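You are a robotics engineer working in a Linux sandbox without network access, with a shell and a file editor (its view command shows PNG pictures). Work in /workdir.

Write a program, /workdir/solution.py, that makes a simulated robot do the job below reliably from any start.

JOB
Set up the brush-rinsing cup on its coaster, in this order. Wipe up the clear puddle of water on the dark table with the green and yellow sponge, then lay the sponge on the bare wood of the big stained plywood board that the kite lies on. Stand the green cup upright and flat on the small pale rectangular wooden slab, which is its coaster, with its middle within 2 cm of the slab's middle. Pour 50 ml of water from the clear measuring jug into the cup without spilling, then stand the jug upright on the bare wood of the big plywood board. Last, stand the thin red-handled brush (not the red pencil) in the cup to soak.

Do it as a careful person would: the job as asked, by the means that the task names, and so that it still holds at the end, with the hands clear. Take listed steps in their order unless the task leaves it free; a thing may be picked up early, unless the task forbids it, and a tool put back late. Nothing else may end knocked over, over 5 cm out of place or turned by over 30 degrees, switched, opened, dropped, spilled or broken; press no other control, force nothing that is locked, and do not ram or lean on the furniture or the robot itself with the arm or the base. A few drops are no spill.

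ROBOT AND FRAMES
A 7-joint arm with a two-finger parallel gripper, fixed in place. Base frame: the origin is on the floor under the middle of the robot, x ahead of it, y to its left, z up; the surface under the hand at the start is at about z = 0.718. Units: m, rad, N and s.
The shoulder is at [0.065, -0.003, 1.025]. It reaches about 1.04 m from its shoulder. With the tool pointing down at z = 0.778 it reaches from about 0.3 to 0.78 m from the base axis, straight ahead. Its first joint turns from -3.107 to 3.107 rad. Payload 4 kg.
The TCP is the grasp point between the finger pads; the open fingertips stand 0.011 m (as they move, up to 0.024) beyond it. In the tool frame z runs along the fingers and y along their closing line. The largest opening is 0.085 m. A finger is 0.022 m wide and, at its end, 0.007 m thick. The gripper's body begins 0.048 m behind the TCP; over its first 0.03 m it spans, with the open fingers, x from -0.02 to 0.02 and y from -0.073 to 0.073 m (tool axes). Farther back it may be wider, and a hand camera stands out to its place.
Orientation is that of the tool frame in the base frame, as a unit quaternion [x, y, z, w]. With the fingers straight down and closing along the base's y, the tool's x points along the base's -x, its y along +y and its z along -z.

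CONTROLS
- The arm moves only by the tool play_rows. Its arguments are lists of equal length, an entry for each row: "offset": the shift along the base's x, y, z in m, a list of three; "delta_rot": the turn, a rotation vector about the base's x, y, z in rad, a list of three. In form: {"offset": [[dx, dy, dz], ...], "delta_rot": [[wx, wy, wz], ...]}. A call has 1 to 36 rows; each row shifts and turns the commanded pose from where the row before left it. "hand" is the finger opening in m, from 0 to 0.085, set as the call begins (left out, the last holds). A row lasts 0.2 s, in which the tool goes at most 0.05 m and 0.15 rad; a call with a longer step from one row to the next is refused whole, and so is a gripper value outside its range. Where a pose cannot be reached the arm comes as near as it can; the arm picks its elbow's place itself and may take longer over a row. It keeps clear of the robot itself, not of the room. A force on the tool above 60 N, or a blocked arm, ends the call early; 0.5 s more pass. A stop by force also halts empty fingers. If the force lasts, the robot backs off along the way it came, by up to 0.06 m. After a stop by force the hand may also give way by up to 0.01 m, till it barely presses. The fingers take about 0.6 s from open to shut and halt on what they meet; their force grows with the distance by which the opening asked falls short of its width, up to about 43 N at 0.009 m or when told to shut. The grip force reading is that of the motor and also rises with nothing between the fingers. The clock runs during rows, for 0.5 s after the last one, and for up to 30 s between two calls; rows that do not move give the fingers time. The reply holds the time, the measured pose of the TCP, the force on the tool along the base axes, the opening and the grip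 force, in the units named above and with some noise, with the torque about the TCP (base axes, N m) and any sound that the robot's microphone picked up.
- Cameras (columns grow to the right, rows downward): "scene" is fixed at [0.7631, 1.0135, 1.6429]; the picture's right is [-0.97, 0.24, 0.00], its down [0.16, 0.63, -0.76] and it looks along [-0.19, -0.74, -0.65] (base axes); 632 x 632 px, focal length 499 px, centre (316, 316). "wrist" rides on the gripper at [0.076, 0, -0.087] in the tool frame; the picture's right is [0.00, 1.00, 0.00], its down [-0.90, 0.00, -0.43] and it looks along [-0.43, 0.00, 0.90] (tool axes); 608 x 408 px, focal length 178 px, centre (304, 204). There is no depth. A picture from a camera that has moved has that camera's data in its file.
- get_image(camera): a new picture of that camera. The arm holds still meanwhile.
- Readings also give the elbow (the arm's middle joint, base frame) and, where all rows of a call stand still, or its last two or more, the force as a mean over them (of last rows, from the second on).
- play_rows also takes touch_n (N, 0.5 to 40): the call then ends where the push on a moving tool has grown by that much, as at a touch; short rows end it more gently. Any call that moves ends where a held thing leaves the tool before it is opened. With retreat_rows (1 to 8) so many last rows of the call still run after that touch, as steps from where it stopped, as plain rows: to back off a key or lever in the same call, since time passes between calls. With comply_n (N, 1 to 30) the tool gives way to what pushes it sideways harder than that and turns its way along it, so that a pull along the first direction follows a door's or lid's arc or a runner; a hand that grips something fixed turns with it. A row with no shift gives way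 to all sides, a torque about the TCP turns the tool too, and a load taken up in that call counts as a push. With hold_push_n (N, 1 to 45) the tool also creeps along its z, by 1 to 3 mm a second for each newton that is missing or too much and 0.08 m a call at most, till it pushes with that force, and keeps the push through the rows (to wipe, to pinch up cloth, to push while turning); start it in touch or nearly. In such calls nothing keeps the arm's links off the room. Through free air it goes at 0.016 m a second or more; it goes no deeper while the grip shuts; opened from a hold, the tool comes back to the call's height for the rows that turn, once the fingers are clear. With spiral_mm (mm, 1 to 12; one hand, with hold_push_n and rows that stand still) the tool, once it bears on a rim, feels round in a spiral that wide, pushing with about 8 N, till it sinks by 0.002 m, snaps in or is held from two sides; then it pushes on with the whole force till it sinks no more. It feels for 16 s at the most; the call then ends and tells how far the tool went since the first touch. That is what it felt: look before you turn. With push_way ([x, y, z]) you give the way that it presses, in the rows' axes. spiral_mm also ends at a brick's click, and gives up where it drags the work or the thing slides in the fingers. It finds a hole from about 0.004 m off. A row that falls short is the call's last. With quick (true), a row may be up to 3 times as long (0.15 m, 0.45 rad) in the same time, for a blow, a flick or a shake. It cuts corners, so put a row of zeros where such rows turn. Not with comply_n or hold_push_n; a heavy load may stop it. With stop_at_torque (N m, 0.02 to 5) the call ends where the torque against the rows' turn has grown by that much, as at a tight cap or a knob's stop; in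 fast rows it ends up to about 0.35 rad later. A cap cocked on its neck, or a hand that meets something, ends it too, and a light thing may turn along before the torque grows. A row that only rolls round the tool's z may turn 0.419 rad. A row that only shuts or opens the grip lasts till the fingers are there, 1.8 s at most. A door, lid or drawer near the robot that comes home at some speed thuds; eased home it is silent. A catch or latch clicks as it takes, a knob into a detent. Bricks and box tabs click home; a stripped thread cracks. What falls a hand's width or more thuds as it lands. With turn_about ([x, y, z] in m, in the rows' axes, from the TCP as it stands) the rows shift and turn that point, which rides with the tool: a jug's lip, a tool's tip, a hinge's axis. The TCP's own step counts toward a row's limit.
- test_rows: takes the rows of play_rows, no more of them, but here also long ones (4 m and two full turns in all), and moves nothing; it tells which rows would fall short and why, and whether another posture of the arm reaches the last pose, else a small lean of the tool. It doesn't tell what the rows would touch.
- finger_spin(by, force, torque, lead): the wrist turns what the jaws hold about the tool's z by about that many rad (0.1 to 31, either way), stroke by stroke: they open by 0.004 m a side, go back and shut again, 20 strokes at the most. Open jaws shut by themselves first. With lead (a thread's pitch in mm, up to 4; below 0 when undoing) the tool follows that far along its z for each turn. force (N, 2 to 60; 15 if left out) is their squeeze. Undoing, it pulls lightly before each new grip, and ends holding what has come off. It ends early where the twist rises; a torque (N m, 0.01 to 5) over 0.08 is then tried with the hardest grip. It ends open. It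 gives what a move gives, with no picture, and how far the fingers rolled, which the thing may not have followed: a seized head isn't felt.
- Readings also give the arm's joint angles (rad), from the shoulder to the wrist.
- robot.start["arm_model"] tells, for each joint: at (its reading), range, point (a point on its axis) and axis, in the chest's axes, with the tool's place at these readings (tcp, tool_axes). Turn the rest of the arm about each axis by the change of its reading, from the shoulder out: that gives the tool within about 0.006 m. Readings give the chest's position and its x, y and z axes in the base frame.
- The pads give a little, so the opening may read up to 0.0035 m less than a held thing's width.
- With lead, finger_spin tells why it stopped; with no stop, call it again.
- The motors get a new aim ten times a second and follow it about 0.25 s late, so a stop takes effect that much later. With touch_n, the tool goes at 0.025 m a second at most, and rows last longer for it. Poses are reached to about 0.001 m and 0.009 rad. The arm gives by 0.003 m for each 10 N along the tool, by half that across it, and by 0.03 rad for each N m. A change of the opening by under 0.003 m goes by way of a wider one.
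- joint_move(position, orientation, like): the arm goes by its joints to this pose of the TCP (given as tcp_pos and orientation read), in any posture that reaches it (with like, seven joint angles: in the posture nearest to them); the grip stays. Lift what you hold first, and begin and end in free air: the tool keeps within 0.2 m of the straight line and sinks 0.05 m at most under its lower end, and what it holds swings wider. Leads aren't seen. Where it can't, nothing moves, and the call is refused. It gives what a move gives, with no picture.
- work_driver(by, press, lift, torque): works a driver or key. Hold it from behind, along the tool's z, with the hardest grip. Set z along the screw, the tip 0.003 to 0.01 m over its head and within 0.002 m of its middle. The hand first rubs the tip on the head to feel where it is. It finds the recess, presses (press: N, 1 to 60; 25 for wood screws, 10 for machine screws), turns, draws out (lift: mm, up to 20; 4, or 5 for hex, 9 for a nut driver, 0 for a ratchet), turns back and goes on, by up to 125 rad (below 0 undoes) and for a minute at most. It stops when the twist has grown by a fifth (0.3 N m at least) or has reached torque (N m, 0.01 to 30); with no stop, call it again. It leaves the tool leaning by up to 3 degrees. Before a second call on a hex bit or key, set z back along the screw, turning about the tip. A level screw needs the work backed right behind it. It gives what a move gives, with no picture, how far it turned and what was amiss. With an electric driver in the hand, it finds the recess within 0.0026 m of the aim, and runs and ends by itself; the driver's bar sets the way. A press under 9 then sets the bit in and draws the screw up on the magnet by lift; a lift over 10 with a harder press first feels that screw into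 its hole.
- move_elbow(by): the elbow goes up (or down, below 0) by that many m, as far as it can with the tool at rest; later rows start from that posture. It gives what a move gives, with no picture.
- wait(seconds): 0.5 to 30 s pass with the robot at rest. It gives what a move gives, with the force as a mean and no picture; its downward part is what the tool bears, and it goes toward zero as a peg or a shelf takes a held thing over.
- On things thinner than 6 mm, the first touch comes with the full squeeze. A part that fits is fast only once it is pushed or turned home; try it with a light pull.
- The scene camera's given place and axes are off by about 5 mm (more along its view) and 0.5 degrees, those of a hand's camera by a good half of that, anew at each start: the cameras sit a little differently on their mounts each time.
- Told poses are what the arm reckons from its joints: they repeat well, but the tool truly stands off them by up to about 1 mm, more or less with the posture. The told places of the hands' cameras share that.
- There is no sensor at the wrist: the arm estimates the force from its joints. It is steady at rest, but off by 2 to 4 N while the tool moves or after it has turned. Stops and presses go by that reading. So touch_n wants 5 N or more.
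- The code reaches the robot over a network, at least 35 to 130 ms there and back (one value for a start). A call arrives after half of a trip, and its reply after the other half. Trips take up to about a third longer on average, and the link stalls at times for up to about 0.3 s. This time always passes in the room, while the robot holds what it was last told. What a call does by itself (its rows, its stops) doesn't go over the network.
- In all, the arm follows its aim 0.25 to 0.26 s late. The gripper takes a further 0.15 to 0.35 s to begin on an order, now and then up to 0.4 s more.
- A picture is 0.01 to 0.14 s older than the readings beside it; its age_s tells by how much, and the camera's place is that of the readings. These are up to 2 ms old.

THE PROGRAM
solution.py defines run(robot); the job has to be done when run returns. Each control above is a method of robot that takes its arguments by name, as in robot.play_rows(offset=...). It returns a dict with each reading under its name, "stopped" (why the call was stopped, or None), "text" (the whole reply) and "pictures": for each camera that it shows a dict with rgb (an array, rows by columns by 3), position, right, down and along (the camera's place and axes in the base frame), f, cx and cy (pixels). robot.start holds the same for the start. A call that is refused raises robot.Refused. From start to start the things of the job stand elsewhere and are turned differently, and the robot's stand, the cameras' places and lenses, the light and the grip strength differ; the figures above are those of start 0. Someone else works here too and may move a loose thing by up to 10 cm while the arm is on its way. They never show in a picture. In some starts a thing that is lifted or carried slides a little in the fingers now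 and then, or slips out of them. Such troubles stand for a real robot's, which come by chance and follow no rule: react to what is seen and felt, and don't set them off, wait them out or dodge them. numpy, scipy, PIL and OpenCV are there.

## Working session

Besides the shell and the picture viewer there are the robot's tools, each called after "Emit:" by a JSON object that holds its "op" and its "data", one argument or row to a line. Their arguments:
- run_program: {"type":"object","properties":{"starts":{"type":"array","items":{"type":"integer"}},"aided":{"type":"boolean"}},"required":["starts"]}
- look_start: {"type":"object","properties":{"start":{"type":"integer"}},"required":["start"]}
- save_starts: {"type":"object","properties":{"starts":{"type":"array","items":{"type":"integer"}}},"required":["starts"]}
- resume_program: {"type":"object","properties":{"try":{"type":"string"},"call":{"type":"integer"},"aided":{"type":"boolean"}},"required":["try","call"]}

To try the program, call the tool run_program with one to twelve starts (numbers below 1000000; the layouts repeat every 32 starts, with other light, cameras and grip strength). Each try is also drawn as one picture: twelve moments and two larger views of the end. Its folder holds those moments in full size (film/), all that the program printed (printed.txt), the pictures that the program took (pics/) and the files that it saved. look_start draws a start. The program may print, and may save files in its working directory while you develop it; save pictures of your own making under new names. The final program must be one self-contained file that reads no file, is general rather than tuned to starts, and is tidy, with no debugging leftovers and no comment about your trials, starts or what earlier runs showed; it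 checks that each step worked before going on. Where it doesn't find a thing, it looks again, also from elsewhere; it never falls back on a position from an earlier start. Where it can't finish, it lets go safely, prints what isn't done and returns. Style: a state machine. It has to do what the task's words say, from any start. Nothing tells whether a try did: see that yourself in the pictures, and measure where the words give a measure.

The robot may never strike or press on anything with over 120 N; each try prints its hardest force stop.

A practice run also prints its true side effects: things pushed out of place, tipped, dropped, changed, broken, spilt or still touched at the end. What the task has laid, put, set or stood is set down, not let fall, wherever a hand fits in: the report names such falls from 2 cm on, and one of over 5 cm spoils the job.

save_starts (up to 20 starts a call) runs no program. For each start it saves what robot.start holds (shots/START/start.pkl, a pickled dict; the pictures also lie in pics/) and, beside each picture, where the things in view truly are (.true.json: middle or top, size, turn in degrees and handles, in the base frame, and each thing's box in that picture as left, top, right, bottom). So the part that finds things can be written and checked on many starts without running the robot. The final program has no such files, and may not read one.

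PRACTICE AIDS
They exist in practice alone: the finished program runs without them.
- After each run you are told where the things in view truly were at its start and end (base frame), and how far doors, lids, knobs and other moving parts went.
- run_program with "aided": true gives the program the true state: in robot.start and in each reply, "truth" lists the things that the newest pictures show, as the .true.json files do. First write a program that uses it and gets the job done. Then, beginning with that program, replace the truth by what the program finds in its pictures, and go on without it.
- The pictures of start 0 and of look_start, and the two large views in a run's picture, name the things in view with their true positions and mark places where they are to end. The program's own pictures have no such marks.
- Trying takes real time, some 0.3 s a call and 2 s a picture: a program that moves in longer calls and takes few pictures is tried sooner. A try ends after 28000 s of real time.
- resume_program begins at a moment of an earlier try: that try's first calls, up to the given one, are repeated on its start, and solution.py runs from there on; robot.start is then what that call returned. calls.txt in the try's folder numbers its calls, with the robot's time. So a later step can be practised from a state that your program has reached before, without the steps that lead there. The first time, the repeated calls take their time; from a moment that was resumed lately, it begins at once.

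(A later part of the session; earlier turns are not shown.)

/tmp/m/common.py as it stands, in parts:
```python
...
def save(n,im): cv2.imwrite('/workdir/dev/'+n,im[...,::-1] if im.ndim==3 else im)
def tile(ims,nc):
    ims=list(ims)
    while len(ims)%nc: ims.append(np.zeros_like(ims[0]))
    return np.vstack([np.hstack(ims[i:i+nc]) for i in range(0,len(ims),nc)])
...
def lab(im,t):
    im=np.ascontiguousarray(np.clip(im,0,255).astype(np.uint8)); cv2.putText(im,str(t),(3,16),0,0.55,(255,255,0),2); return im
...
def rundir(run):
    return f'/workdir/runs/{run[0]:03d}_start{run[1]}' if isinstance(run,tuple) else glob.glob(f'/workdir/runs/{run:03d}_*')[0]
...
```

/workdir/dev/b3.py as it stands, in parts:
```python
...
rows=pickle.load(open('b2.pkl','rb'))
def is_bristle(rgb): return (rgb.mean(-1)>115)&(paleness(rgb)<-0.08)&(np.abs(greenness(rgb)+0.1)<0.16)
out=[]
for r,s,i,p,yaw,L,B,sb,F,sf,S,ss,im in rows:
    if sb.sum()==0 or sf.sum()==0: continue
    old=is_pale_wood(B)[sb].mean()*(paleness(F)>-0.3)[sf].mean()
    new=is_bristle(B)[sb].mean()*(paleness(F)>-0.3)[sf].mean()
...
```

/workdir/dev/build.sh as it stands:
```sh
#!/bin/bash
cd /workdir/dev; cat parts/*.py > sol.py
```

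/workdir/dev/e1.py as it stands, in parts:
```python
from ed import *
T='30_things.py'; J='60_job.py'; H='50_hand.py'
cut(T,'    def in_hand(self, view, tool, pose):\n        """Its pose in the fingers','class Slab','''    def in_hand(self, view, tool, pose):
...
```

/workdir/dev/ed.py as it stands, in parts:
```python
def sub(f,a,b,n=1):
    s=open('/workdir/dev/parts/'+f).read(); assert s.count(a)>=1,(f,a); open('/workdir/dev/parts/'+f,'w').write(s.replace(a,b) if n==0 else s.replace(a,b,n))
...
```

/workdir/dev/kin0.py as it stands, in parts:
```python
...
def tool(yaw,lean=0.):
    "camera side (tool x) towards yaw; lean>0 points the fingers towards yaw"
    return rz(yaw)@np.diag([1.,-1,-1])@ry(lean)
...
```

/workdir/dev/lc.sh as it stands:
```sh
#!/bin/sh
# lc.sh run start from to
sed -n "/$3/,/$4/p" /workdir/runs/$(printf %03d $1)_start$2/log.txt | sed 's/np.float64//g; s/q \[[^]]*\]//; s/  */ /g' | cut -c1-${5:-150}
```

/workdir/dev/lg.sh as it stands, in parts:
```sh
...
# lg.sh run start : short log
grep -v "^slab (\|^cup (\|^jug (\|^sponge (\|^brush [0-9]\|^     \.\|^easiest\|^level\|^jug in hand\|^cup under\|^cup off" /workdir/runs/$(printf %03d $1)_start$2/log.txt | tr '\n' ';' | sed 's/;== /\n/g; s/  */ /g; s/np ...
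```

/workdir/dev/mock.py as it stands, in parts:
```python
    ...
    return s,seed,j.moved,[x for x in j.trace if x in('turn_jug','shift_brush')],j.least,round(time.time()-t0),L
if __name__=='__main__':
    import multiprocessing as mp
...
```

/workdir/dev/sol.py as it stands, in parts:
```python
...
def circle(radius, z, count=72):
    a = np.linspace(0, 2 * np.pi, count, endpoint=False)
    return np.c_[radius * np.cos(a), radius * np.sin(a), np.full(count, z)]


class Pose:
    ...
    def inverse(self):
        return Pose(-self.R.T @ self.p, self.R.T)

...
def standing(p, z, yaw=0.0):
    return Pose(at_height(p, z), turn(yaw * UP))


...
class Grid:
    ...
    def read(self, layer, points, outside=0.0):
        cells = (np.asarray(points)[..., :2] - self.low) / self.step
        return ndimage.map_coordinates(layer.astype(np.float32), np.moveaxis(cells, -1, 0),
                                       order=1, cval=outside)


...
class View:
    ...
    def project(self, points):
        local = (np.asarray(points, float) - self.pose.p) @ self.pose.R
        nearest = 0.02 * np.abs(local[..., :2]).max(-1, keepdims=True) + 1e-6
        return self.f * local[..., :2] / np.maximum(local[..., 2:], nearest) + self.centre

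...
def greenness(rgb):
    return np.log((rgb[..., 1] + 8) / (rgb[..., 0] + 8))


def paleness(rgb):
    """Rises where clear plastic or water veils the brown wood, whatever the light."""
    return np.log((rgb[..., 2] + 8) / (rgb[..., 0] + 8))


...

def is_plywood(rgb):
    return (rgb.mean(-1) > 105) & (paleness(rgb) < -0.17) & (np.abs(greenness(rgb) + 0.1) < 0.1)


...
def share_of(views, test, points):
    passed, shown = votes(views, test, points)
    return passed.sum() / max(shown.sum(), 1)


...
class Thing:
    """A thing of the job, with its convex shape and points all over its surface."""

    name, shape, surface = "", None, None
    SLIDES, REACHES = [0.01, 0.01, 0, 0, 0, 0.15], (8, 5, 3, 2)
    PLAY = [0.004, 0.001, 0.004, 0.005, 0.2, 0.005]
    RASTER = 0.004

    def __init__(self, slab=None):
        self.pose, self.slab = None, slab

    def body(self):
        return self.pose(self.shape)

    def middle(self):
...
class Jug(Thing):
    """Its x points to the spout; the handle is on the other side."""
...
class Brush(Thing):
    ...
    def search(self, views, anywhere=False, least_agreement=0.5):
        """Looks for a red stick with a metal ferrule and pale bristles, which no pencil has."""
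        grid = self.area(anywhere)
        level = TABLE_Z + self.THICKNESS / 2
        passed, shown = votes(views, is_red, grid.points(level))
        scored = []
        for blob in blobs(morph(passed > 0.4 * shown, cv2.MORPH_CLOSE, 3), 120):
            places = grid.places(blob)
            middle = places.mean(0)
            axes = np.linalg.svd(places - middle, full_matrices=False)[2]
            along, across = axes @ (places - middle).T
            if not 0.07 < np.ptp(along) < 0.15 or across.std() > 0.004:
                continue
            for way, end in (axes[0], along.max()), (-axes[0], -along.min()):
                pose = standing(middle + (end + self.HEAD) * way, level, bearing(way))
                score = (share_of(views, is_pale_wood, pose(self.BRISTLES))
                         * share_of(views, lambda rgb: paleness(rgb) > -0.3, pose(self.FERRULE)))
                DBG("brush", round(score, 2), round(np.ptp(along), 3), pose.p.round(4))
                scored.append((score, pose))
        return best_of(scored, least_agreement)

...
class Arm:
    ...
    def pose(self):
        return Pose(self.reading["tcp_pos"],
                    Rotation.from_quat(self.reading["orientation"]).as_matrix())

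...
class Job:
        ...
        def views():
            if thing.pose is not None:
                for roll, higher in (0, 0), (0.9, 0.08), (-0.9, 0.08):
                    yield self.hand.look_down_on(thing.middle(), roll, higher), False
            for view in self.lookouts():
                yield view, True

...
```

View /workdir/dev/a.png

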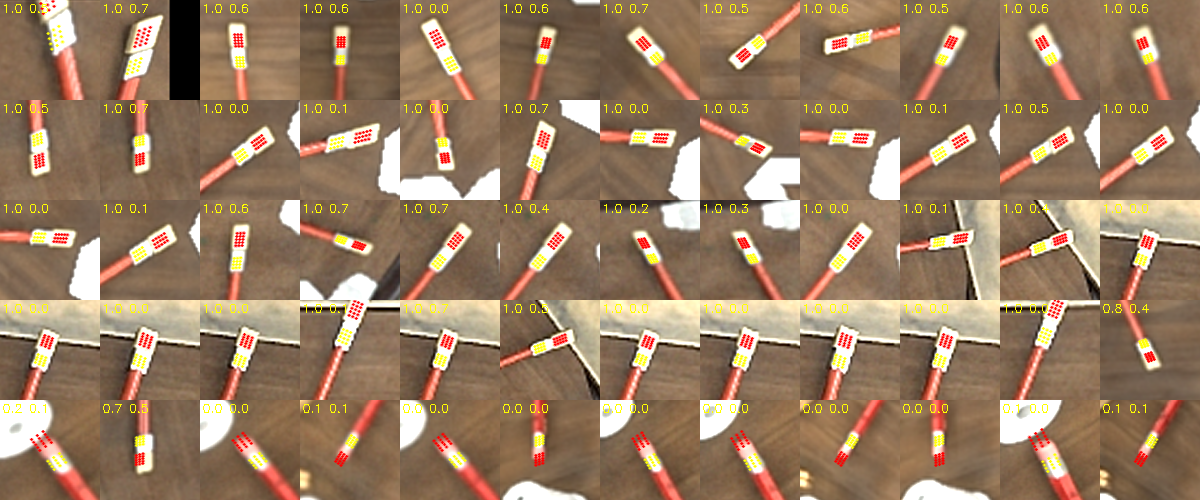

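```bash
cd /workdir/dev; cat > e.py <<'E'
from ed import *
sub('20_camera','''def is_plywood(rgb):''','''def is_bristle(rgb):
    return (rgb.mean(-1) > 115) & (paleness(rgb) < -0.08) & (np.abs(greenness(rgb) + 0.08) < 0.14)


def is_plywood(rgb):''')
sub('30_things','share_of(views, is_pale_wood, pose(self.BRISTLES))','share_of(views, is_bristle, pose(self.BRISTLES))')
sub('30_things','''    SLIDES, REACHES = [0.01, 0.01, 0, 0, 0, 0.15], (8, 5, 3, 2)
    PLAY = [0.004, 0.001, 0.004, 0.005, 0.2, 0.005]
''','''    SLIDES, REACHES = [0.01, 0.01, 0, 0, 0, 0.15], (8, 5, 3, 2)
''')
E
cat ed.py; python e.py; sh build.sh; cp sol.py ../solution.py; python mock.py "[(0,0),(11,0)]" | tail -3
```

```text
def sub(f,a,b,n=1):
    s=open('/workdir/dev/parts/'+f).read(); assert s.count(a)>=1,(f,a); open('/workdir/dev/parts/'+f,'w').write(s.replace(a,b) if n==0 else s.replace(a,b,n))
def cut(f,a,b,new):
    s=open('/workdir/dev/parts/'+f).read(); i=s.index(a); j=s.index(b,i) if b else len(s); open('/workdir/dev/parts/'+f,'w').write(s[:i]+new+s[j:])
2 runs; longest 7 turn 0 shift 0Traceback (most recent call last):
  File "/workdir/dev/e.py", line 2, in <module>
    sub('20_camera','''def is_plywood(rgb):''','''def is_bristle(rgb):
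    ~~~^^^^^^^^^^^^^^^^^^^^^^^^^^^^^^^^^^^^^^^^^^^^^^^^^^^^^^^^^^^^^^^
        return (rgb.mean(-1) > 115) & (paleness(rgb) < -0.08) & (np.abs(greenness(rgb) + 0.08) < 0.14)
        ^^^^^^^^^^^^^^^^^^^^^^^^^^^^^^^^^^^^^^^^^^^^^^^^^^^^^^^^^^^^^^^^^^^^^^^^^^^^^^^^^^^^^^^^^^^^^^
    
    
    
    
    def is_plywood(rgb):''')
    ^^^^^^^^^^^^^^^^^^^^^^^^
  File "/workdir/dev/ed.py", line 2, in sub
    s=open('/workdir/dev/parts/'+f).read(); assert s.count(a)>=1,(f,a); open('/workdir/dev/parts/'+f,'w').write(s.replace(a,b) if n==0 else s.replace(a,b,n))
      ~~~~^^^^^^^^^^^^^^^^^^^^^^^^^
FileNotFoundError: [Errno 2] No such file or directory: '/workdir/dev/parts/20_camera'
```

```bash
cd /workdir/dev; sed -i "s/'20_camera'/'20_camera.py'/; s/'30_things'/'30_things.py'/" e.py; python e.py; sh build.sh; cp sol.py ../solution.py; grep -c is_bristle ../solution.py
```

```text
2
```

Emit:
{"op": "run_program", "data": {
  "starts": [11,10,3,12,14,16]
}}

```text
start 11: the program ran to its end; ended at 543 s after 257 calls; force stops 0; side effects: none; picture: runs/017_start11/film.png
truly, at the start (base frame, m): sponge middle [0.377, -0.066, 0.734]; plywood work board top [0.91, -0.03, 0.72], turned -90.0 degrees; rinse cup middle [0.32, 0.4, 0.761], turned -90.0 degrees; dye sample board middle [0.339, 0.213, 0.722], turned 148.0 degrees; measuring jug middle [0.357, 0.522, 0.79], turned -1.0 degrees; glue brush middle [0.553, 0.279, 0.721], turned -102.0 degrees
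truly, at the end (base frame, m): sponge middle [0.702, 0.008, 0.736]; plywood work board top [0.91, -0.03, 0.72], turned -90.0 degrees; rinse cup middle [0.339, 0.214, 0.77], turned -94.0 degrees; dye sample board middle [0.339, 0.213, 0.722], turned 148.0 degrees; measuring jug middle [0.688, 0.177, 0.792], turned -139.0 degrees; glue brush middle [0.33, 0.236, 0.802], turned -71.0 degrees; paper offcut middle [0.552, -0.07, 0.719], its own corners [[0.532, -0.057, 0.723], [0.535, -0.094, 0.719], [0.567, -0.105, 0.718], [0.568, -0.046, 0.718]], 100% lying open; paper scrap middle [0.713, 0.083, 0.721], its own corners [[0.7, 0.087, 0.72], [0.715, 0.07, 0.72], [0.724, 0.076, 0.72], [0.712, 0.097, 0.72]], 100% lying open; paper offcut middle [0.522, -0.103, 0.719], its own corners [[0.5, -0.073, 0.718], [0.469, -0.096, 0.718], [0.558, -0.136, 0.718], [0.555, -0.103, 0.718]], 100% lying open; paper offcut middle [0.547, -0.164, 0.72], its own corners [[0.542, -0.139, 0.718], [0.533, -0.18, 0.718], [0.558, -0.173, 0.72], [0.559, -0.153, 0.718]], 100% lying open; paper offcut middle [0.49, -0.137, 0.72], its own corners [[0.468, -0.098, 0.718], [0.478, -0.15, 0.722], [0.507, -0.18, 0.718], [0.499, -0.076, 0.718]], 100% lying open; glue jar middle [0.818, 0.146, 0.766], turned -58.0 degrees; paper offcut middle [0.523, -0.185, 0.72], its own corners [[0.502, -0.177, 0.719], [0.507, -0.187, 0.719], [0.545, -0.2, 0.718], [0.531, -0.178, 0.718]], 100% lying open; paper offcut middle [0.485, -0.208, 0.72], its own corners [[0.449, -0.194, 0.718], [0.46, -0.22, 0.718], [0.494, -0.223, 0.721], [0.518, -0.195, 0.718]], 100% lying open; line spool middle [0.505, -0.278, 0.738], turned -70.0 degrees; small open bag middle [0.505, -0.278, 0.734]
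Could not stand the cup on its coaster: the arm was stopped: stopped in row 9: the held thing left the tool; the commanded pose is now the measured one
The cup has left the fingers.
The cup is no longer where it was.
Poured 48 ml.
The job is done.

start 10: the program ran to its end; ended at 352 s after 185 calls; force stops 0; side effects: none; picture: runs/017_start10/film.png
truly, at the start (base frame, m): sponge middle [0.282, -0.281, 0.734]; plywood work board top [0.91, -0.08, 0.72], turned -90.0 degrees; rinse cup middle [0.32, 0.35, 0.761], turned -90.0 degrees; dye sample board middle [0.336, 0.163, 0.722], turned 138.0 degrees; measuring jug middle [0.319, 0.487, 0.79], turned -8.0 degrees; glue brush middle [0.502, 0.009, 0.721], turned 92.0 degrees
truly, at the end (base frame, m): sponge middle [0.7, -0.041, 0.736]; plywood work board top [0.91, -0.08, 0.72], turned -90.0 degrees; rinse cup middle [0.335, 0.163, 0.77], turned -90.0 degrees; dye sample board middle [0.336, 0.163, 0.722], turned 138.0 degrees; measuring jug middle [0.682, 0.132, 0.792], turned -134.0 degrees; glue brush middle [0.337, 0.139, 0.802], turned 96.0 degrees; paper offcut middle [0.552, -0.12, 0.719], its own corners [[0.532, -0.107, 0.723], [0.535, -0.144, 0.719], [0.567, -0.155, 0.718], [0.568, -0.096, 0.718]], 100% lying open; paper scrap middle [0.713, 0.033, 0.721], its own corners [[0.7, 0.037, 0.72], [0.715, 0.02, 0.72], [0.724, 0.026, 0.72], [0.712, 0.047, 0.72]], 100% lying open; paper offcut middle [0.522, -0.153, 0.719], its own corners [[0.5, -0.123, 0.718], [0.469, -0.146, 0.718], [0.558, -0.186, 0.718], [0.555, -0.153, 0.718]], 100% lying open; paper offcut middle [0.547, -0.214, 0.72], its own corners [[0.542, -0.189, 0.718], [0.533, -0.23, 0.718], [0.558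, -0.223, 0.72], [0.559, -0.203, 0.718]], 100% lying open; paper offcut middle [0.49, -0.187, 0.72], its own corners [[0.468, -0.148, 0.718], [0.478, -0.2, 0.722], [0.507, -0.23, 0.718], [0.499, -0.126, 0.718]], 100% lying open; glue jar middle [0.818, 0.096, 0.766], turned -58.0 degrees; paper offcut middle [0.523, -0.235, 0.72], its own corners [[0.502, -0.227, 0.719], [0.507, -0.237, 0.719], [0.545, -0.25, 0.718], [0.531, -0.228, 0.718]], 100% lying open; paper offcut middle [0.485, -0.258, 0.72], its own corners [[0.449, -0.244, 0.718], [0.46, -0.27, 0.718], [0.494, -0.273, 0.721], [0.518, -0.245, 0.718]], 100% lying open; line spool middle [0.505, -0.328, 0.738], turned -70.0 degrees; small open bag middle [0.505, -0.328, 0.734]
Poured 50 ml.
Could not take the brush: the brush is no longer before the fingers
The brush is no longer where it was.
The job is done.

start 3: the program ran to its end; ended at 433 s after 219 calls; force stops 0; side effects: none; picture: runs/017_start3/film.png
truly, at the start (base frame, m): sponge middle [0.35, -0.009, 0.734]; plywood work board top [0.91, -0.03, 0.72], turned -90.0 degrees; rinse cup middle [0.32, 0.4, 0.761], turned -90.0 degrees; dye sample board middle [0.368, 0.205, 0.722], turned -179.0 degrees; measuring jug middle [0.448, 0.407, 0.79], turned -90.0 degrees; glue brush middle [0.35, -0.116, 0.721], turned -178.0 degrees
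truly, at the end (base frame, m): sponge middle [0.694, 0.007, 0.736]; plywood work board top [0.91, -0.03, 0.72], turned -90.0 degrees; rinse cup middle [0.366, 0.206, 0.77], turned -90.0 degrees; dye sample board middle [0.368, 0.205, 0.722], turned -179.0 degrees; measuring jug middle [0.686, 0.182, 0.792], turned -126.0 degrees; glue brush middle [0.385, 0.191, 0.802], turned 146.0 degrees; paper offcut middle [0.552, -0.07, 0.719], its own corners [[0.532, -0.057, 0.723], [0.535, -0.094, 0.719], [0.567, -0.105, 0.718], [0.568, -0.046, 0.718]], 100% lying open; paper scrap middle [0.713, 0.083, 0.721], its own corners [[0.7, 0.087, 0.72], [0.715, 0.07, 0.72], [0.724, 0.076, 0.72], [0.712, 0.097, 0.72]], 100% lying open; paper offcut middle [0.522, -0.103, 0.719], its own corners [[0.5, -0.073, 0.718], [0.469, -0.096, 0.718], [0.558, -0.136, 0.718], [0.555, -0.103, 0.718]], 100% lying open; paper offcut middle [0.547, -0.164, 0.72], its own corners [[0.542, -0.139, 0.718], [0.533, -0.18, 0.718], [0.558, -0.173, 0.72], [0.559, -0.153, 0.718]], 100% lying open; paper offcut middle [0.49, -0.137, 0.72], its own corners [[0.468, -0.098, 0.718], [0.478, -0.15, 0.722], [0.507, -0.18, 0.718], [0.499, -0.076, 0.718]], 100% lying open; paper offcut middle [0.523, -0.185, 0.72], its own corners [[0.502, -0.177, 0.719], [0.507, -0.187, 0.719], [0.545, -0.2, 0.718], [0.531, -0.178, 0.718]], 100% lying open; glue jar middle [0.818, 0.146, 0.766], turned -58.0 degrees; paper offcut middle [0.485, -0.208, 0.72], its own corners [[0.449, -0.194, 0.718], [0.46, -0.22, 0.718], [0.494, -0.223, 0.721], [0.518, -0.195, 0.718]], 100% lying open; line spool middle [0.505, -0.278, 0.738], turned -70.0 degrees; small open bag middle [0.505, -0.278, 0.734]
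Poured 52 ml.
Could not stand the jug on the board: nothing was felt under the hand
Could not take the brush: the brush is no longer before the fingers
The brush is no longer where it was.
The job is done.

start 12: the program ran to its end; ended at 353 s after 189 calls; force stops 0; side effects: none; picture: runs/017_start12/film.png
truly, at the start (base frame, m): sponge middle [0.385, -0.116, 0.734]; plywood work board top [0.91, -0.03, 0.72], turned -90.0 degrees; rinse cup middle [0.326, 0.409, 0.761], turned -72.0 degrees; dye sample board middle [0.35, 0.2, 0.722], turned -90.0 degrees; measuring jug middle [0.461, 0.459, 0.79], turned -84.0 degrees; glue brush middle [0.429, 0.109, 0.721], turned -171.0 degrees
truly, at the end (base frame, m): sponge middle [0.699, 0.008, 0.736]; plywood work board top [0.91, -0.03, 0.72], turned -90.0 degrees; rinse cup middle [0.35, 0.199, 0.77], turned -71.0 degrees; dye sample board middle [0.35, 0.2, 0.722], turned -90.0 degrees; measuring jug middle [0.674, 0.177, 0.792], turned -136.0 degrees; glue brush middle [0.369, 0.185, 0.802], turned 143.0 degrees; paper offcut middle [0.552, -0.07, 0.719], its own corners [[0.532, -0.057, 0.723], [0.535, -0.094, 0.719], [0.567, -0.105, 0.718], [0.568, -0.045, 0.718]], 100% lying open; paper scrap middle [0.713, 0.083, 0.721], its own corners [[0.7, 0.088, 0.72], [0.715, 0.07, 0.72], [0.724, 0.076, 0.72], [0.712, 0.097, 0.72]], 100% lying open; paper offcut middle [0.522, -0.103, 0.719], its own corners [[0.5, -0.073, 0.718], [0.469, -0.095, 0.718], [0.558, -0.136, 0.718], [0.555, -0.103, 0.718]], 100% lying open; paper offcut middle [0.547, -0.164, 0.72], its own corners [[0.542, -0.139, 0.718], [0.533, -0.18, 0.718], [0.558, -0.173, 0.72], [0.559, -0.153, 0.718]],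 100% lying open; paper offcut middle [0.49, -0.137, 0.72], its own corners [[0.468, -0.098, 0.718], [0.478, -0.15, 0.722], [0.507, -0.18, 0.718], [0.499, -0.076, 0.718]], 100% lying open; glue jar middle [0.818, 0.146, 0.766], turned -58.0 degrees; paper offcut middle [0.523, -0.185, 0.72], its own corners [[0.502, -0.177, 0.719], [0.507, -0.187, 0.719], [0.545, -0.199, 0.718], [0.531, -0.178, 0.718]], 100% lying open; paper offcut middle [0.485, -0.208, 0.72], its own corners [[0.449, -0.194, 0.718], [0.46, -0.22, 0.718], [0.494, -0.223, 0.721], [0.518, -0.195, 0.718]], 100% lying open; line spool middle [0.505, -0.278, 0.738], turned -70.0 degrees; small open bag middle [0.505, -0.278, 0.734]
Poured 49 ml.
Could not take the brush: the brush is no longer before the fingers
The brush is no longer where it was.
The job is done.

start 14: the program ran to its end; ended at 419 s after 188 calls; force stops 0; side effects: jug is still touched; picture: runs/017_start14/film.png
truly, at the start (base frame, m): sponge middle [0.394, -0.074, 0.734]; plywood work board top [0.91, 0.07, 0.72], turned -90.0 degrees; rinse cup middle [0.306, 0.487, 0.761], turned 117.0 degrees; dye sample board middle [0.35, 0.3, 0.722], turned -90.0 degrees; measuring jug middle [0.539, 0.531, 0.79], turned -101.0 degrees; glue brush middle [0.325, 0.104, 0.721], turned 80.0 degrees; paper offcut middle [0.49, -0.037, 0.72], its own corners [[0.468, 0.002, 0.718], [0.478, -0.05, 0.722], [0.507, -0.08, 0.718], [0.499, 0.024, 0.718]], 100% lying open; paper offcut middle [0.522, -0.003, 0.719], its own corners [[0.5, 0.027, 0.718], [0.469, 0.004, 0.718], [0.558, -0.036, 0.718], [0.555, -0.003, 0.718]], 100% lying open; paper offcut middle [0.523, -0.085, 0.72], its own corners [[0.502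, -0.077, 0.719], [0.507, -0.087, 0.719], [0.545, -0.1, 0.718], [0.531, -0.078, 0.718]], 100% lying open; paper offcut middle [0.552, 0.03, 0.719], its own corners [[0.532, 0.043, 0.723], [0.535, 0.006, 0.719], [0.567, -0.005, 0.718], [0.568, 0.054, 0.718]], 100% lying open; paper offcut middle [0.485, -0.108, 0.72], its own corners [[0.449, -0.094, 0.718], [0.46, -0.12, 0.718], [0.494, -0.123, 0.721], [0.518, -0.095, 0.718]], 100% lying open; paper offcut middle [0.547, -0.064, 0.72], its own corners [[0.542, -0.039, 0.718], [0.533, -0.08, 0.718], [0.558, -0.073, 0.72], [0.559, -0.053, 0.718]], 100% lying open; line spool middle [0.505, -0.178, 0.738], turned -70.0 degrees; small open bag middle [0.505, -0.178, 0.734]
truly, at the end (base frame, m): sponge middle [0.7, 0.106, 0.736]; plywood work board top [0.91, 0.07, 0.72], turned -90.0 degrees; rinse cup middle [0.351, 0.3, 0.77], turned 116.0 degrees; dye sample board middle [0.35, 0.3, 0.722], turned -90.0 degrees; measuring jug middle [0.526, 0.526, 0.808], turned -107.0 degrees; glue brush middle [0.325, 0.104, 0.721], turned 80.0 degrees; bamboo paper folder middle [0.57, 0.745, 0.721], turned 3.0 degrees; thread spool middle [0.485, 0.82, 0.739], turned -90.0 degrees; pencil middle [0.63, 0.84, 0.722], turned -2.0 degrees; clothes peg middle [0.495, 0.89, 0.723], turned -70.0 degrees; paper scrap middle [0.713, 0.183, 0.721], its own corners [[0.7, 0.187, 0.72], [0.715, 0.17, 0.72], [0.724, 0.176, 0.72], [0.712, 0.197, 0.72]], 100% lying open; clothes peg middle [0.57, 0.9, 0.723], turned -20.0 degrees; glue jar middle [0.818, 0.246, 0.766], turned -58.0 degrees
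Poured 57 ml.
Could not stand the jug on the board: nothing was felt under the hand
Could not put down what the hand holds: nothing was felt under the hand
Could not put down what the hand holds: nothing was felt under the hand
Could not put down what the hand holds: nothing was felt under the hand
Could not put down what the hand holds: nothing was felt under the hand
Could not put down what the hand holds: nothing was felt under the hand
Could not put down what the hand holds: nothing was felt under the hand
Could not put down what the hand holds: nothing was felt under the hand
Could not put down what the hand holds: nothing was felt under the hand
Could not let go safely: nothing was felt under the hand
Not done: stand the jug on the board; stand the brush in the cup

start 16: the program ran to its end; ended at 335 s after 177 calls; force stops 0; side effects: none; picture: runs/017_start16/film.png
truly, at the start (base frame, m): sponge middle [0.38, 0.089, 0.734]; plywood work board top [0.91, 0.07, 0.72], turned -90.0 degrees; rinse cup middle [0.304, 0.501, 0.761], turned 14.0 degrees; dye sample board middle [0.35, 0.3, 0.722], turned -90.0 degrees; measuring jug middle [0.515, 0.576, 0.79], turned -5.0 degrees; glue brush middle [0.533, 0.287, 0.722], turned 168.0 degrees
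truly, at the end (base frame, m): sponge middle [0.699, 0.108, 0.736]; plywood work board top [0.91, 0.07, 0.72], turned -90.0 degrees; rinse cup middle [0.349, 0.299, 0.77], turned 14.0 degrees; dye sample board middle [0.35, 0.3, 0.722], turned -90.0 degrees; measuring jug middle [0.697, 0.281, 0.792], turned -120.0 degrees; glue brush middle [0.373, 0.294, 0.802], turned 169.0 degrees; paper offcut middle [0.552, 0.03, 0.719], its own corners [[0.532, 0.043, 0.723], [0.535, 0.006, 0.719], [0.567, -0.005, 0.718], [0.568, 0.055, 0.718]], 100% lying open; paper scrap middle [0.713, 0.183, 0.721], its own corners [[0.7, 0.188, 0.72], [0.715, 0.17, 0.72], [0.724, 0.176, 0.72], [0.712, 0.197, 0.72]], 100% lying open; paper offcut middle [0.522, -0.003, 0.719], its own corners [[0.5, 0.027, 0.718], [0.469, 0.005, 0.718], [0.558, -0.036, 0.718], [0.555, -0.003, 0.718]], 100% lying open; paper offcut middle [0.547, -0.064, 0.72], its own corners [[0.542, -0.039, 0.718], [0.533, -0.08, 0.718], [0.558, -0.073, 0.72], [0.559, -0.053, 0.718]], 100% lying open; paper offcut middle [0.49, -0.037, 0.72], its own corners [[0.468, 0.002, 0.718], [0.478, -0.05, 0.722], [0.507, -0.08, 0.718], [0.499, 0.024, 0.718]], 100% lying open; paper offcut middle [0.523, -0.085, 0.72], its own corners [[0.502, -0.077, 0.719], [0.507, -0.087, 0.719], [0.545, -0.099, 0.718], [0.531, -0.078, 0.718]], 100% lying open; glue jar middle [0.818, 0.246, 0.766], turned -58.0 degrees; paper offcut middle [0.485, -0.108, 0.72], its own corners [[0.449, -0.094, 0.718], [0.46, -0.12, 0.718], [0.494, -0.123, 0.721], [0.518, -0.095, 0.718]], 100% lying open; line spool middle [0.505, -0.178, 0.738], turned -70.0 degrees; small open bag middle [0.505, -0.178, 0.734]
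Poured 50 ml.
The job is done.
```

```bash
cd /workdir/dev; for s in 11 10 3 12 14 16; do echo "--- $s"; grep -n "jug in hand\|CONTENT\|^==.*JUG\|^== POUR\|^touch\|PRINT" ../runs/017_start$s/log.txt | sed -n '/TAKE_JUG/,$p' | sed 's/^[0-9]*://' | head -40| tr '\n' ';' | sed 's/jug in hand//g' | cut -c1-1700; echo; done
```

```text
--- 11
== TAKE_JUG 160.8; [0.5, -0.8, -0.1] [-1.2, -1.0, -0.2] ;== POUR 175.3; [-1.0, -0.6, -0.0] [-0.8, -0.4, 0.7] ; [0.6, -0.7, 0.3] [-0.5, -0.2, -0.4] ;CONTENT 62.6 missing 50.0 after None; [0.8, -1.0, 0.6] [-0.6, 1.3, -0.5] ;CONTENT 75.9 missing 36.7 after 70.0; [0.3, -0.8, 0.5] [-0.4, 2.3, -0.4] SHIFTED;CONTENT 89.4 missing 23.2 after 70.17; [-1.7, -0.3, -0.8] [-0.6, 0.2, 0.8] ;CONTENT 102.5 missing 10.0 after 71.71; [-2.4, -0.2, -1.0] [-0.6, 0.9, 1.2] ;CONTENT 107.2 missing 5.3 after 72.38; [-2.9, -0.1, -1.2] [-0.6, 1.7, 1.4] ;CONTENT 107.3 missing 5.3 after 72.73; [-3.1, -0.1, -1.5] [-0.7, 2.4, 1.3] SHIFTED;CONTENT 107.2 missing 5.3 after 71.58; [-0.5, -0.0, 0.0] [-0.1, 0.7, 0.8] ;CONTENT 107.2 missing 5.3 after 71.94; [-1.0, 0.0, 0.0] [0.0, 1.0, 1.3] ;CONTENT 107.2 missing 5.4 after 72.29; [-1.2, 0.4, -0.4] [-0.1, 1.3, 1.8] ;CONTENT 107.2 missing 5.3 after 72.65; [-3.4, 0.6, 2.5] [1.9, -0.2, 3.5] SHIFTED;CONTENT 108.1 missing 4.5 after 71.51; [-0.3, 0.0, -0.0] [0.0, 0.0, 0.3] ;CONTENT 110.9 missing 1.6 after 71.81;PRINT Poured 48 ml.;== STAND_JUG 467.2; [5.7, -8.5, 10.8] [-1.6, -5.5, -5.2] SHIFTED;== STAND_JUG 473.8; [5.6, 1.0, -4.2] [-0.7, -1.9, -4.8] SHIFTED;== STAND_JUG 477.4; [-11.2, 1.7, -0.1] [0.4, 0.6, 10.4] SHIFTED;== STAND_JUG 480.5; [0.3, 1.9, -0.5] [0.6, -0.2, 0.2] ;touch 0.0025;touch -0.0005;PRINT The job is done.;

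--- 10
== TAKE_JUG 149.4; [0.3, 0.1, 1.0] [-0.9, -0.3, 0.3] ;== POUR 164.1; [-1.6, 1.2, 1.2] [-0.4, -0.2, 1.5] ; [-0.3, 0.5, 2.1] [-0.1, 0.4, 0.8] ;CONTENT 65.8 missing 50.0 after None; [-0.6, 0.4, 2.0] [-0.2, 0.7, 1.1] ;CONTENT 87.6 missing 28.2 after 70.0; [-2.2, 0.4, 1.1] [-0.9, 0.3, 2.0] ;CONTENT 106.7 missing 9.1 after 71.67; [-2.0, 0.1, 1.5] [-0.8, 1.0, 1.9] ;CONTENT 115.4 missing 0.4 after 72.27;PRINT Poured 50 ml.;== STAND_JUG 258.8; [-1.8, -0.1, 1.0] [-1.1, 0.3, 2.2] ;touch 0.0002;touch 0.0037;touch 0.0036;PRINT Could not take the brush: the brush is no longer before the fingers;PRINT The brush is no longer where it was.;touch -0.0002;PRINT The job is done.;

--- 3
== TAKE_JUG 150.8; [1.1, 0.1, 1.9] [-0.5, -0.3, -1.0] ;== POUR 164.9; [1.5, 0.1, 1.9] [-0.1, -0.2, -1.1] ; [1.0, -0.1, 1.6] [-0.4, -0.5, -0.7] ;CONTENT 65.7 missing 50.0 after None; [0.0, -0.2, 1.4] [-0.6, -0.2, -0.0] ;CONTENT 74.8 missing 40.9 after 70.0; [-0.2, -0.3, 1.2] [-0.8, 0.3, 0.0] ;CONTENT 93.2 missing 22.5 after 71.67; [-0.6, -0.1, 1.2] [-0.6, 0.9, 0.3] ;CONTENT 111.0 missing 4.7 after 73.17; [-0.5, -0.1, 1.0] [-0.7, 1.3, 0.0] ;CONTENT 118.1 missing -2.4 after 73.48;PRINT Poured 52 ml.;== STAND_JUG 282.7; [1.3, -0.2, 2.2] [-0.1, 2.5, -0.3] SHIFTED;== STAND_JUG 287.7; [-3.8, -1.8, 6.6] [-1.0, -1.9, 3.0] SHIFTED;== STAND_JUG 290.9; [-2.5, -0.0, 2.2] [0.1, 0.1, 2.0] ;PRINT Could not stand the jug on the board: nothing was felt under the hand; [-2.9, -0.0, -3.3] [-0.3, 0.9, 0.6] ; [2.6, 1.4, -6.2] [0.6, 0.9, -3.0] SHIFTED;touch -0.0028;== TAKE_JUG 322.3; [1.9, 0.4, 1.5] [-0.6, -0.5, -1.6] ;== STAND_JUG 335.2; [2.7, -0.0, 2.5] [-0.1, 0.5, -1.0] ;touch 0.0004;PRINT Could not take the brush: the brush is no longer before the fingers;PRINT The brush is no longer where it was.;touch -0.0005;PRINT The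 job is done.;

--- 12
== TAKE_JUG 159.4; [-1.2, 1.0, -0.2] [-0.2, -0.4, -0.1] ;== POUR 173.1; [-1.1, 0.9, 0.1] [0.0, -0.1, 0.1] ; [-1.9, 0.9, -0.3] [-0.3, -0.6, 0.6] ;CONTENT 63.8 missing 50.0 after None; [-2.2, 0.8, -0.1] [-0.1, -0.5, 0.9] ;CONTENT 86.4 missing 27.4 after 70.0; [-2.2, 1.3, -0.7] [-0.3, -0.5, 1.0] ;CONTENT 104.6 missing 9.2 after 71.67; [-1.9, 1.2, -0.6] [-0.3, -0.5, 0.7] ;CONTENT 113.0 missing 0.8 after 72.28;PRINT Poured 49 ml.;== STAND_JUG 263.3; [6.8, -1.7, 0.3] [-0.7, -1.2, -7.3] SHIFTED;== STAND_JUG 268.6; [-2.5, 0.0, -0.5] [-0.5, -0.2, 2.3] ;touch 0.0001;PRINT Could not take the brush: the brush is no longer before the fingers;PRINT The brush is no longer where it was.;touch -0.0005;PRINT The job is done.;

--- 14
== TAKE_JUG 143.1; [-5.9, 0.0, 15.6] [0.1, -1.5, -4.5] SHIFTED;== POUR 159.7; [-3.5, -1.2, 5.4] [-0.7, 0.1, -3.7] SHIFTED; [-2.5, -0.1, 9.9] [-1.2, 0.2, -1.4] SHIFTED;CONTENT 62.7 missing 50.0 after None; [-0.6, 0.0, 0.6] [-0.0, 0.1, -0.4] ;CONTENT 80.1 missing 32.6 after 70.0; [2.8, -0.1, -2.7] [0.5, 3.7, 4.6] SHIFTED;CONTENT 82.2 missing 30.5 after 70.17; [-0.1, 0.1, 0.2] [-0.0, 0.1, -0.1] ;CONTENT 96.9 missing 15.8 after 71.83; [-2.8, 2.1, 1.2] [0.3, -1.6, -2.9] SHIFTED;CONTENT 119.6 missing -6.9 after 71.39;PRINT Poured 57 ml.;== STAND_JUG 283.2; [1.5, -0.0, -2.9] [-0.5, -0.5, -0.1] ;PRINT Could not stand the jug on the board: nothing was felt under the hand; [-1.2, 5.4, 8.1] [2.3, -0.0, 0.6] SHIFTED; [0.9, -5.7, 1.2] [-2.2, -0.6, -0.5] SHIFTED;PRINT Could not put down what the hand holds: nothing was felt under the hand; [-2.1, 0.3, -2.6] [0.9, -1.1, -3.4] SHIFTED; [-2.6, 8.5, 16.7] [1.1, 0.8, 0.6] SHIFTED;PRINT Could not put down what the hand holds: nothing was felt under the hand; [1.2, 1.5, 9.7] [-0.0, -0.6, 1.3] SHIFTED; [-3.3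, 8.1, 8.2] [-0.2, -0.1, -0.6] SHIFTED;PRINT Could not put down what the hand holds: nothing was felt under the hand; [3.4, -14.4, -11.8] [0.0, -0.6, -0.7] SHIFTED; [-2.2, 7.9, 1.2] [0.7, 1.3, 0.3] SHIFTED;PRINT Could not put down what the hand holds: nothing was felt under the hand; [-0.6, 0.0, -1.7] [0.0, 0.2, -0.4] ; [0.5, -1.6, 4.2] [-0.4, -0.6, 0.0] ;PRINT Could not put down what the hand holds: nothing was felt under the hand; [1.0, -1.6, 3.8] [-0.0, -0.4, 0.1] ; [0.7, -1.8, 1.9] [0.1, -0.3, -0.2] ;PRINT Could not put down what the hand holds: nothing was felt under the hand; [-0.2, 0.6, 4.9] [-0.1, 0.1, -0.1] SHIFTED; [1.1, -1.2, 1.5

--- 16
== TAKE_JUG 136.5;== TURN_JUG 139.7;touch 0.0005;== TAKE_JUG 164.4; [-0.1, 0.3, 0.3] [-0.2, -0.2, -1.0] ;== POUR 178.7; [0.0, 0.0, 0.4] [-0.1, -0.1, -1.0] ; [0.1, -0.0, 0.4] [-0.0, -0.0, -0.8] ;CONTENT 63.8 missing 50.0 after None; [-0.2, -0.1, 0.0] [-0.3, 0.3, -0.7] ;CONTENT 79.7 missing 34.0 after 70.0; [-0.7, 0.1, -0.5] [-0.3, 0.7, -0.4] ;CONTENT 96.0 missing 17.8 after 71.67; [-0.8, 0.0, -0.3] [-0.2, 1.2, -0.4] ;CONTENT 114.2 missing -0.4 after 72.86;PRINT Poured 50 ml.;== STAND_JUG 269.0; [-0.3, -1.3, 0.1] [-0.8, 0.6, -0.3] ;touch 0.0006;touch -0.0006;PRINT The job is done.;
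```

```bash
cd /workdir/dev; ./lc.sh 17 14 "== TAKE_JUG" "== PUT_BACK" 130 | grep -v "^slab (\|^sponge\|^brush\|^level\|easiest" | head -130
```

```text
== TAKE_JUG 143.1
 . 77 146.3 [0.4834, 0.4784, 0.998] F [-0.7, -0.8, -0.5] g 0.0852 0.1 
 pic 27
cup ((0.98), [0.3498, 0.2978, 0.727], (0.0), True) ((0.99), [0.3498, 0.2978, 0.727], (0.0), True)
jug ((1.0), [0.542, 0.5437, 0.718], (78.6), True) ((1.0), [0.542, 0.5437, 0.718], (78.6), True)
best of []
jug ((1.0), [0.542, 0.5437, 0.718], (78.6), True) ((1.0), [0.542, 0.5437, 0.718], (78.6), True)
 . 79 148.2 [0.4832, 0.4782, 0.9987] F [-0.2, -1.1, -1.8] g 0.0355 0.0 {'hand': 0.035} 
 . 80 151.8 [0.502, 0.4976, 0.9101] F [-0.2, -3.4, -2.8] g 0.0355 0.0 
 pic 28
jug ((0.9), [0.5422, 0.5442, 0.718], (79.0), True) ((0.87), [0.5422, 0.5442, 0.718], (79.1), True)
 . 82 153.6 [0.5027, 0.4992, 0.8803] F [0.9, -3.4, -2.4] g 0.0355 0.2 
 pic 29
jug unmoved 0.86 0.71 0.5
 . 84 156.2 [0.5054, 0.5011, 0.8362] F [1.3, 1.7, -0.2] g 0.0355 0.0 {'touch_n': 8} 
 pic 30
jug unmoved 0.53 0.53 0.2
 . 86 157.8 [0.5056, 0.5012, 0.8367] F [1.6, 1.8, 0.2] g 0.0044 34.7 {'hand': 0.0} 
 . 87 159.7 [0.5053, 0.501, 0.8668] F [-0.1, 0.5, -4.0] g 0.0044 35.0 
 pic 31
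best of [0.58]
jug in hand [-5.9, 0.0, 15.6] [0.1, -1.5, -4.5] SHIFTED
== POUR 159.7
pouring -40.0
 . 89 165.8 [0.372, 0.4935, 0.926] F [1.4, 1.4, -2.8] g 0.0044 35.2 
 . 90 170.7 [0.2283, 0.444, 0.9271] F [0.1, 2.6, -2.0] g 0.0044 35.1 
 pic 32
best of [0.48]
jug in hand [-3.5, -1.2, 5.4] [-0.7, 0.1, -3.7] SHIFTED
 . 92 174.8 [0.2592, 0.4203, 0.9854] F [-2.3, 2.4, -2.2] g 0.0044 35.4 
 . 93 176.4 [0.2591, 0.4203, 0.9852] F [-2.2, 2.3, -2.3] g 0.0044 35.1 wait 
 pic 33
best of [0.52]
jug in hand [-2.5, -0.1, 9.9] [-1.2, 0.2, -1.4] SHIFTED
cup ((0.77), [0.35, 0.2982, 0.727], (0.0), True) ((0.77), [0.35, 0.2982, 0.727], (0.0), True)
cup off centre 0.0007691313850337763
CONTENT 62.7 missing 50.0 after None
 . 95 181.8 [0.3255, 0.367, 0.9478] F [-1.4, 4.8, 1.0] g 0.0044 35.0 
 pic 34
cup unmoved 0.65 0.61 1.0
 . 97 186.8 [0.3432, 0.3523, 0.9395] F [-1.7, 4.9, -1.0] g 0.0044 35.8 
 . 98 190.4 [0.3431, 0.3522, 0.9396] F [-2.3, 4.9, -0.9] g 0.0044 34.9 wait 
 . 99 193.4 [0.3246, 0.3672, 0.9479] F [-1.4, 4.3, 0.3] g 0.0044 35.7 
 . 100 195.1 [0.3247, 0.3672, 0.9478] F [-1.2, 4.3, 0.3] g 0.0044 35.7 wait 
 . 101 199.4 [0.2651, 0.4182, 0.9942] F [-0.3, 2.7, -1.4] g 0.0044 35.4 
 . 102 201.0 [0.2648, 0.4185, 0.994] F [-0.5, 3.7, -1.0] g 0.0044 34.9 wait 
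 pic 35
best of [0.52]
jug in hand [-0.6, 0.0, 0.6] [-0.0, 0.1, -0.4] 
cup ((0.76), [0.3501, 0.2982, 0.727], (0.0), True) ((0.76), [0.3501, 0.2982, 0.727], (0.0), True)
cup off centre 0.0006416477024152163
CONTENT 80.1 missing 32.6 after 70.0
 . 104 206.4 [0.3245, 0.3674, 0.9486] F [-0.2, 4.0, -0.2] g 0.0044 35.3 
 pic 36
cup unmoved 0.66 0.62 0.8
 . 106 212.0 [0.3454, 0.3496, 0.9394] F [-1.8, 5.0, -0.1] g 0.0041 34.7 
 . 107 215.6 [0.3454, 0.3497, 0.9398] F [-1.6, 4.8, 0.4] g 0.0041 34.3 wait 
 . 108 219.1 [0.3245, 0.3667, 0.9479] F [-0.6, 3.9, -2.5] g 0.0041 34.9 
 . 109 220.7 [0.3247, 0.3667, 0.948] F [-1.2, 3.5, -2.7] g 0.0041 35.1 wait 
 . 110 225.0 [0.2645, 0.4192, 0.9947] F [-0.4, 4.1, 0.9] g 0.0041 34.8 
 . 111 226.6 [0.2643, 0.4191, 0.994] F [-0.4, 4.2, 1.0] g 0.0041 34.6 wait 
 pic 37
best of [0.52]
jug in hand [2.8, -0.1, -2.7] [0.5, 3.7, 4.6] SHIFTED
cup ((0.79), [0.3499, 0.2984, 0.727], (0.0), True) ((0.79), [0.3499, 0.2984, 0.727], (0.0), True)
cup off centre 0.0006906422736510375
CONTENT 82.2 missing 30.5 after 70.17
 . 113 232.4 [0.3213, 0.367, 0.9478] F [-0.2, 4.2, -1.1] g 0.0041 34.6 
 pic 38
cup unmoved 0.65 0.58 1.1
 . 115 238.0 [0.3421, 0.3496, 0.9409] F [-0.7, 4.8, -1.0] g 0.0041 35.1 
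 . 116 241.7 [0.342, 0.3496, 0.9411] F [-0.5, 4.9, -0.8] g 0.0041 34.5 wait 
 . 117 245.1 [0.321, 0.3677, 0.9485] F [-0.2, 4.4, -0.4] g 0.0041 34.5 
 . 118 246.7 [0.3208, 0.3677, 0.9484] F [-0.4, 4.2, 0.3] g 0.0041 34.7 wait 
 . 119 251.0 [0.2614, 0.4177, 0.9924] F [0.0, 3.7, -1.0] g 0.0041 35.1 
 . 120 252.6 [0.2613, 0.4175, 0.9922] F [0.1, 3.8, -1.2] g 0.0041 34.4 wait 
 pic 39
best of [0.49]
jug in hand [-0.1, 0.1, 0.2] [-0.0, 0.1, -0.1] 
cup ((0.78), [0.3499, 0.2981, 0.727], (0.0), True) ((0.78), [0.3499, 0.2981, 0.727], (0.0), True)
cup off centre 0.0007966191358700704
CONTENT 96.9 missing 15.8 after 71.83
 . 122 257.9 [0.3212, 0.3673, 0.948] F [0.1, 3.9, -0.6] g 0.0032 33.6 
 pic 40
cup unmoved 0.65 0.58 1.1
 . 124 263.9 [0.3434, 0.3474, 0.9414] F [-1.0, 4.6, 0.2] g 0.0032 33.9 
 . 125 267.6 [0.3429, 0.3476, 0.9412] F [-1.4, 4.8, 0.6] g 0.0032 33.4 wait 
 . 126 271.2 [0.3203, 0.3673, 0.9484] F [0.3, 3.9, 0.6] g 0.0032 33.7 
 . 127 272.8 [0.3204, 0.3672, 0.9483] F [0.4, 4.1, 0.4] g 0.0032 33.3 wait 
 . 128 277.1 [0.2608, 0.4181, 0.9928] F [-1.6, 4.5, 0.8] g 0.0032 33.5 
 . 129 278.7 [0.2608, 0.4179, 0.9925] F [-1.5, 4.3, 0.7] g 0.0032 33.3 wait 
 pic 41
best of [0.49]
jug in hand [-2.8, 2.1, 1.2] [0.3, -1.6, -2.9] SHIFTED
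cup ((0.76), [0.35, 0.2982, 0.727], (0.0), True) ((0.76), [0.35, 0.2982, 0.727], (0.0), True)
cup off centre 0.0007931132305610594
CONTENT 119.6 missing -6.9 after 71.39
PRINT Poured 57 ml.
 . 131 283.2 [0.2328, 0.4457, 0.9408] F [0.8, 3.8, -0.2] g 0.0032 33.2 
== STAND_JUG 283.2
 . 132 288.1 [0.4656, 0.4221, 1.0132] F [0.1, 3.9, -0.5] g 0.0032 34.0 
 . 133 292.9 [0.6381, 0.3261, 0.9031] F [0.4, 3.3, 0.2] g 0.0032 33.6 
 pic 42
best of [0.42]
jug in hand [1.5, -0.0, -2.9] [-0.5, -0.5, -0.1] 
 . 135 297.3 [0.6372, 0.3263, 0.8566] F [-0.1, -0.1, -2.2] g 0.0032 33.1 {'touch_n': 6} 
PRINT Could not stand the jug on the board: nothing was felt under the hand
== RECOVER 297.3
 . 136 298.4 [0.6375, 0.3263, 0.8571] F [-0.3, 0.1, -2.4] g 0.0032 33.9 wait 
== PUT_BACK 298.4
```

```bash
cd /workdir/dev; cat > j1.py <<'E'
from common import *
import sol,sys,re
from sol import *
sol.DBG=lambda *a:0
def jugpics(r,s):
    """(pic index, original hold) for the pictures with the jug in hand"""
    L=open(rundir((r,s))+'/log.txt').read().replace('np.float64','').split('\n'); V=views((r,s))
    out=[];pose=None;hold=None;state=''
    for l in L:
        if l.startswith('=='): state=l.split()[1]
        m=re.match(r'\s+pic (\d+)',l)
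        if m:
            i=int(m[1])
            if V[i].gap<0.012 and hold is not None and state in('TAKE_JUG','POUR','STAND_JUG','PUT_BACK','GIVE_UP'): out.append((i,hold))
            elif V[i].gap>0.012: hold=None
        m=re.match(r'jug \(\(([\d.]+)\), \[(.*?)\], \((.*?)\), True',l)
        if m: pose=standing(eval(m[2]),eval(m[2])[2],np.radians(float(m[3])))
        if l.startswith('jug unmoved'): hold=V[i].tool.inverse()@pose
    return V,out
if __name__=='__main__':
    r,s=int(sys.argv[1]),int(sys.argv[2]); V,P=jugpics(r,s); print([i for i,_ in P]); P=dict(P)
    ims=[]
    for i in eval(sys.argv[3]):
        v=V[i]; p=v.tool@P[i]
        im=lab(cv2.resize(v.rgb[:360,100:508],None,fx=1.25,fy=1.25,interpolation=cv2.INTER_CUBIC)*1.15,i)
        for c,col in (Jug.RIM[::2],(255,0,0)),(circle(Jug.FOOT,0,30),(255,255,0)):
            for q in v.project(p(c)): cv2.circle(im,tuple(np.round((q-[100,0])*1.25).astype(int).tolist()),1,col,-1)
        ims.append(im)
    save('a.png',tile(ims,3))
E
python j1.py 17 14 "[31,32,33,37,41,42]"
```

```text
[31, 32, 33, 34, 35, 36, 37, 38, 39, 40, 41, 42, 43, 44, 45, 46, 47, 48, 49, 50, 51, 52, 53, 54, 55, 56, 57, 58, 59, 60]
```

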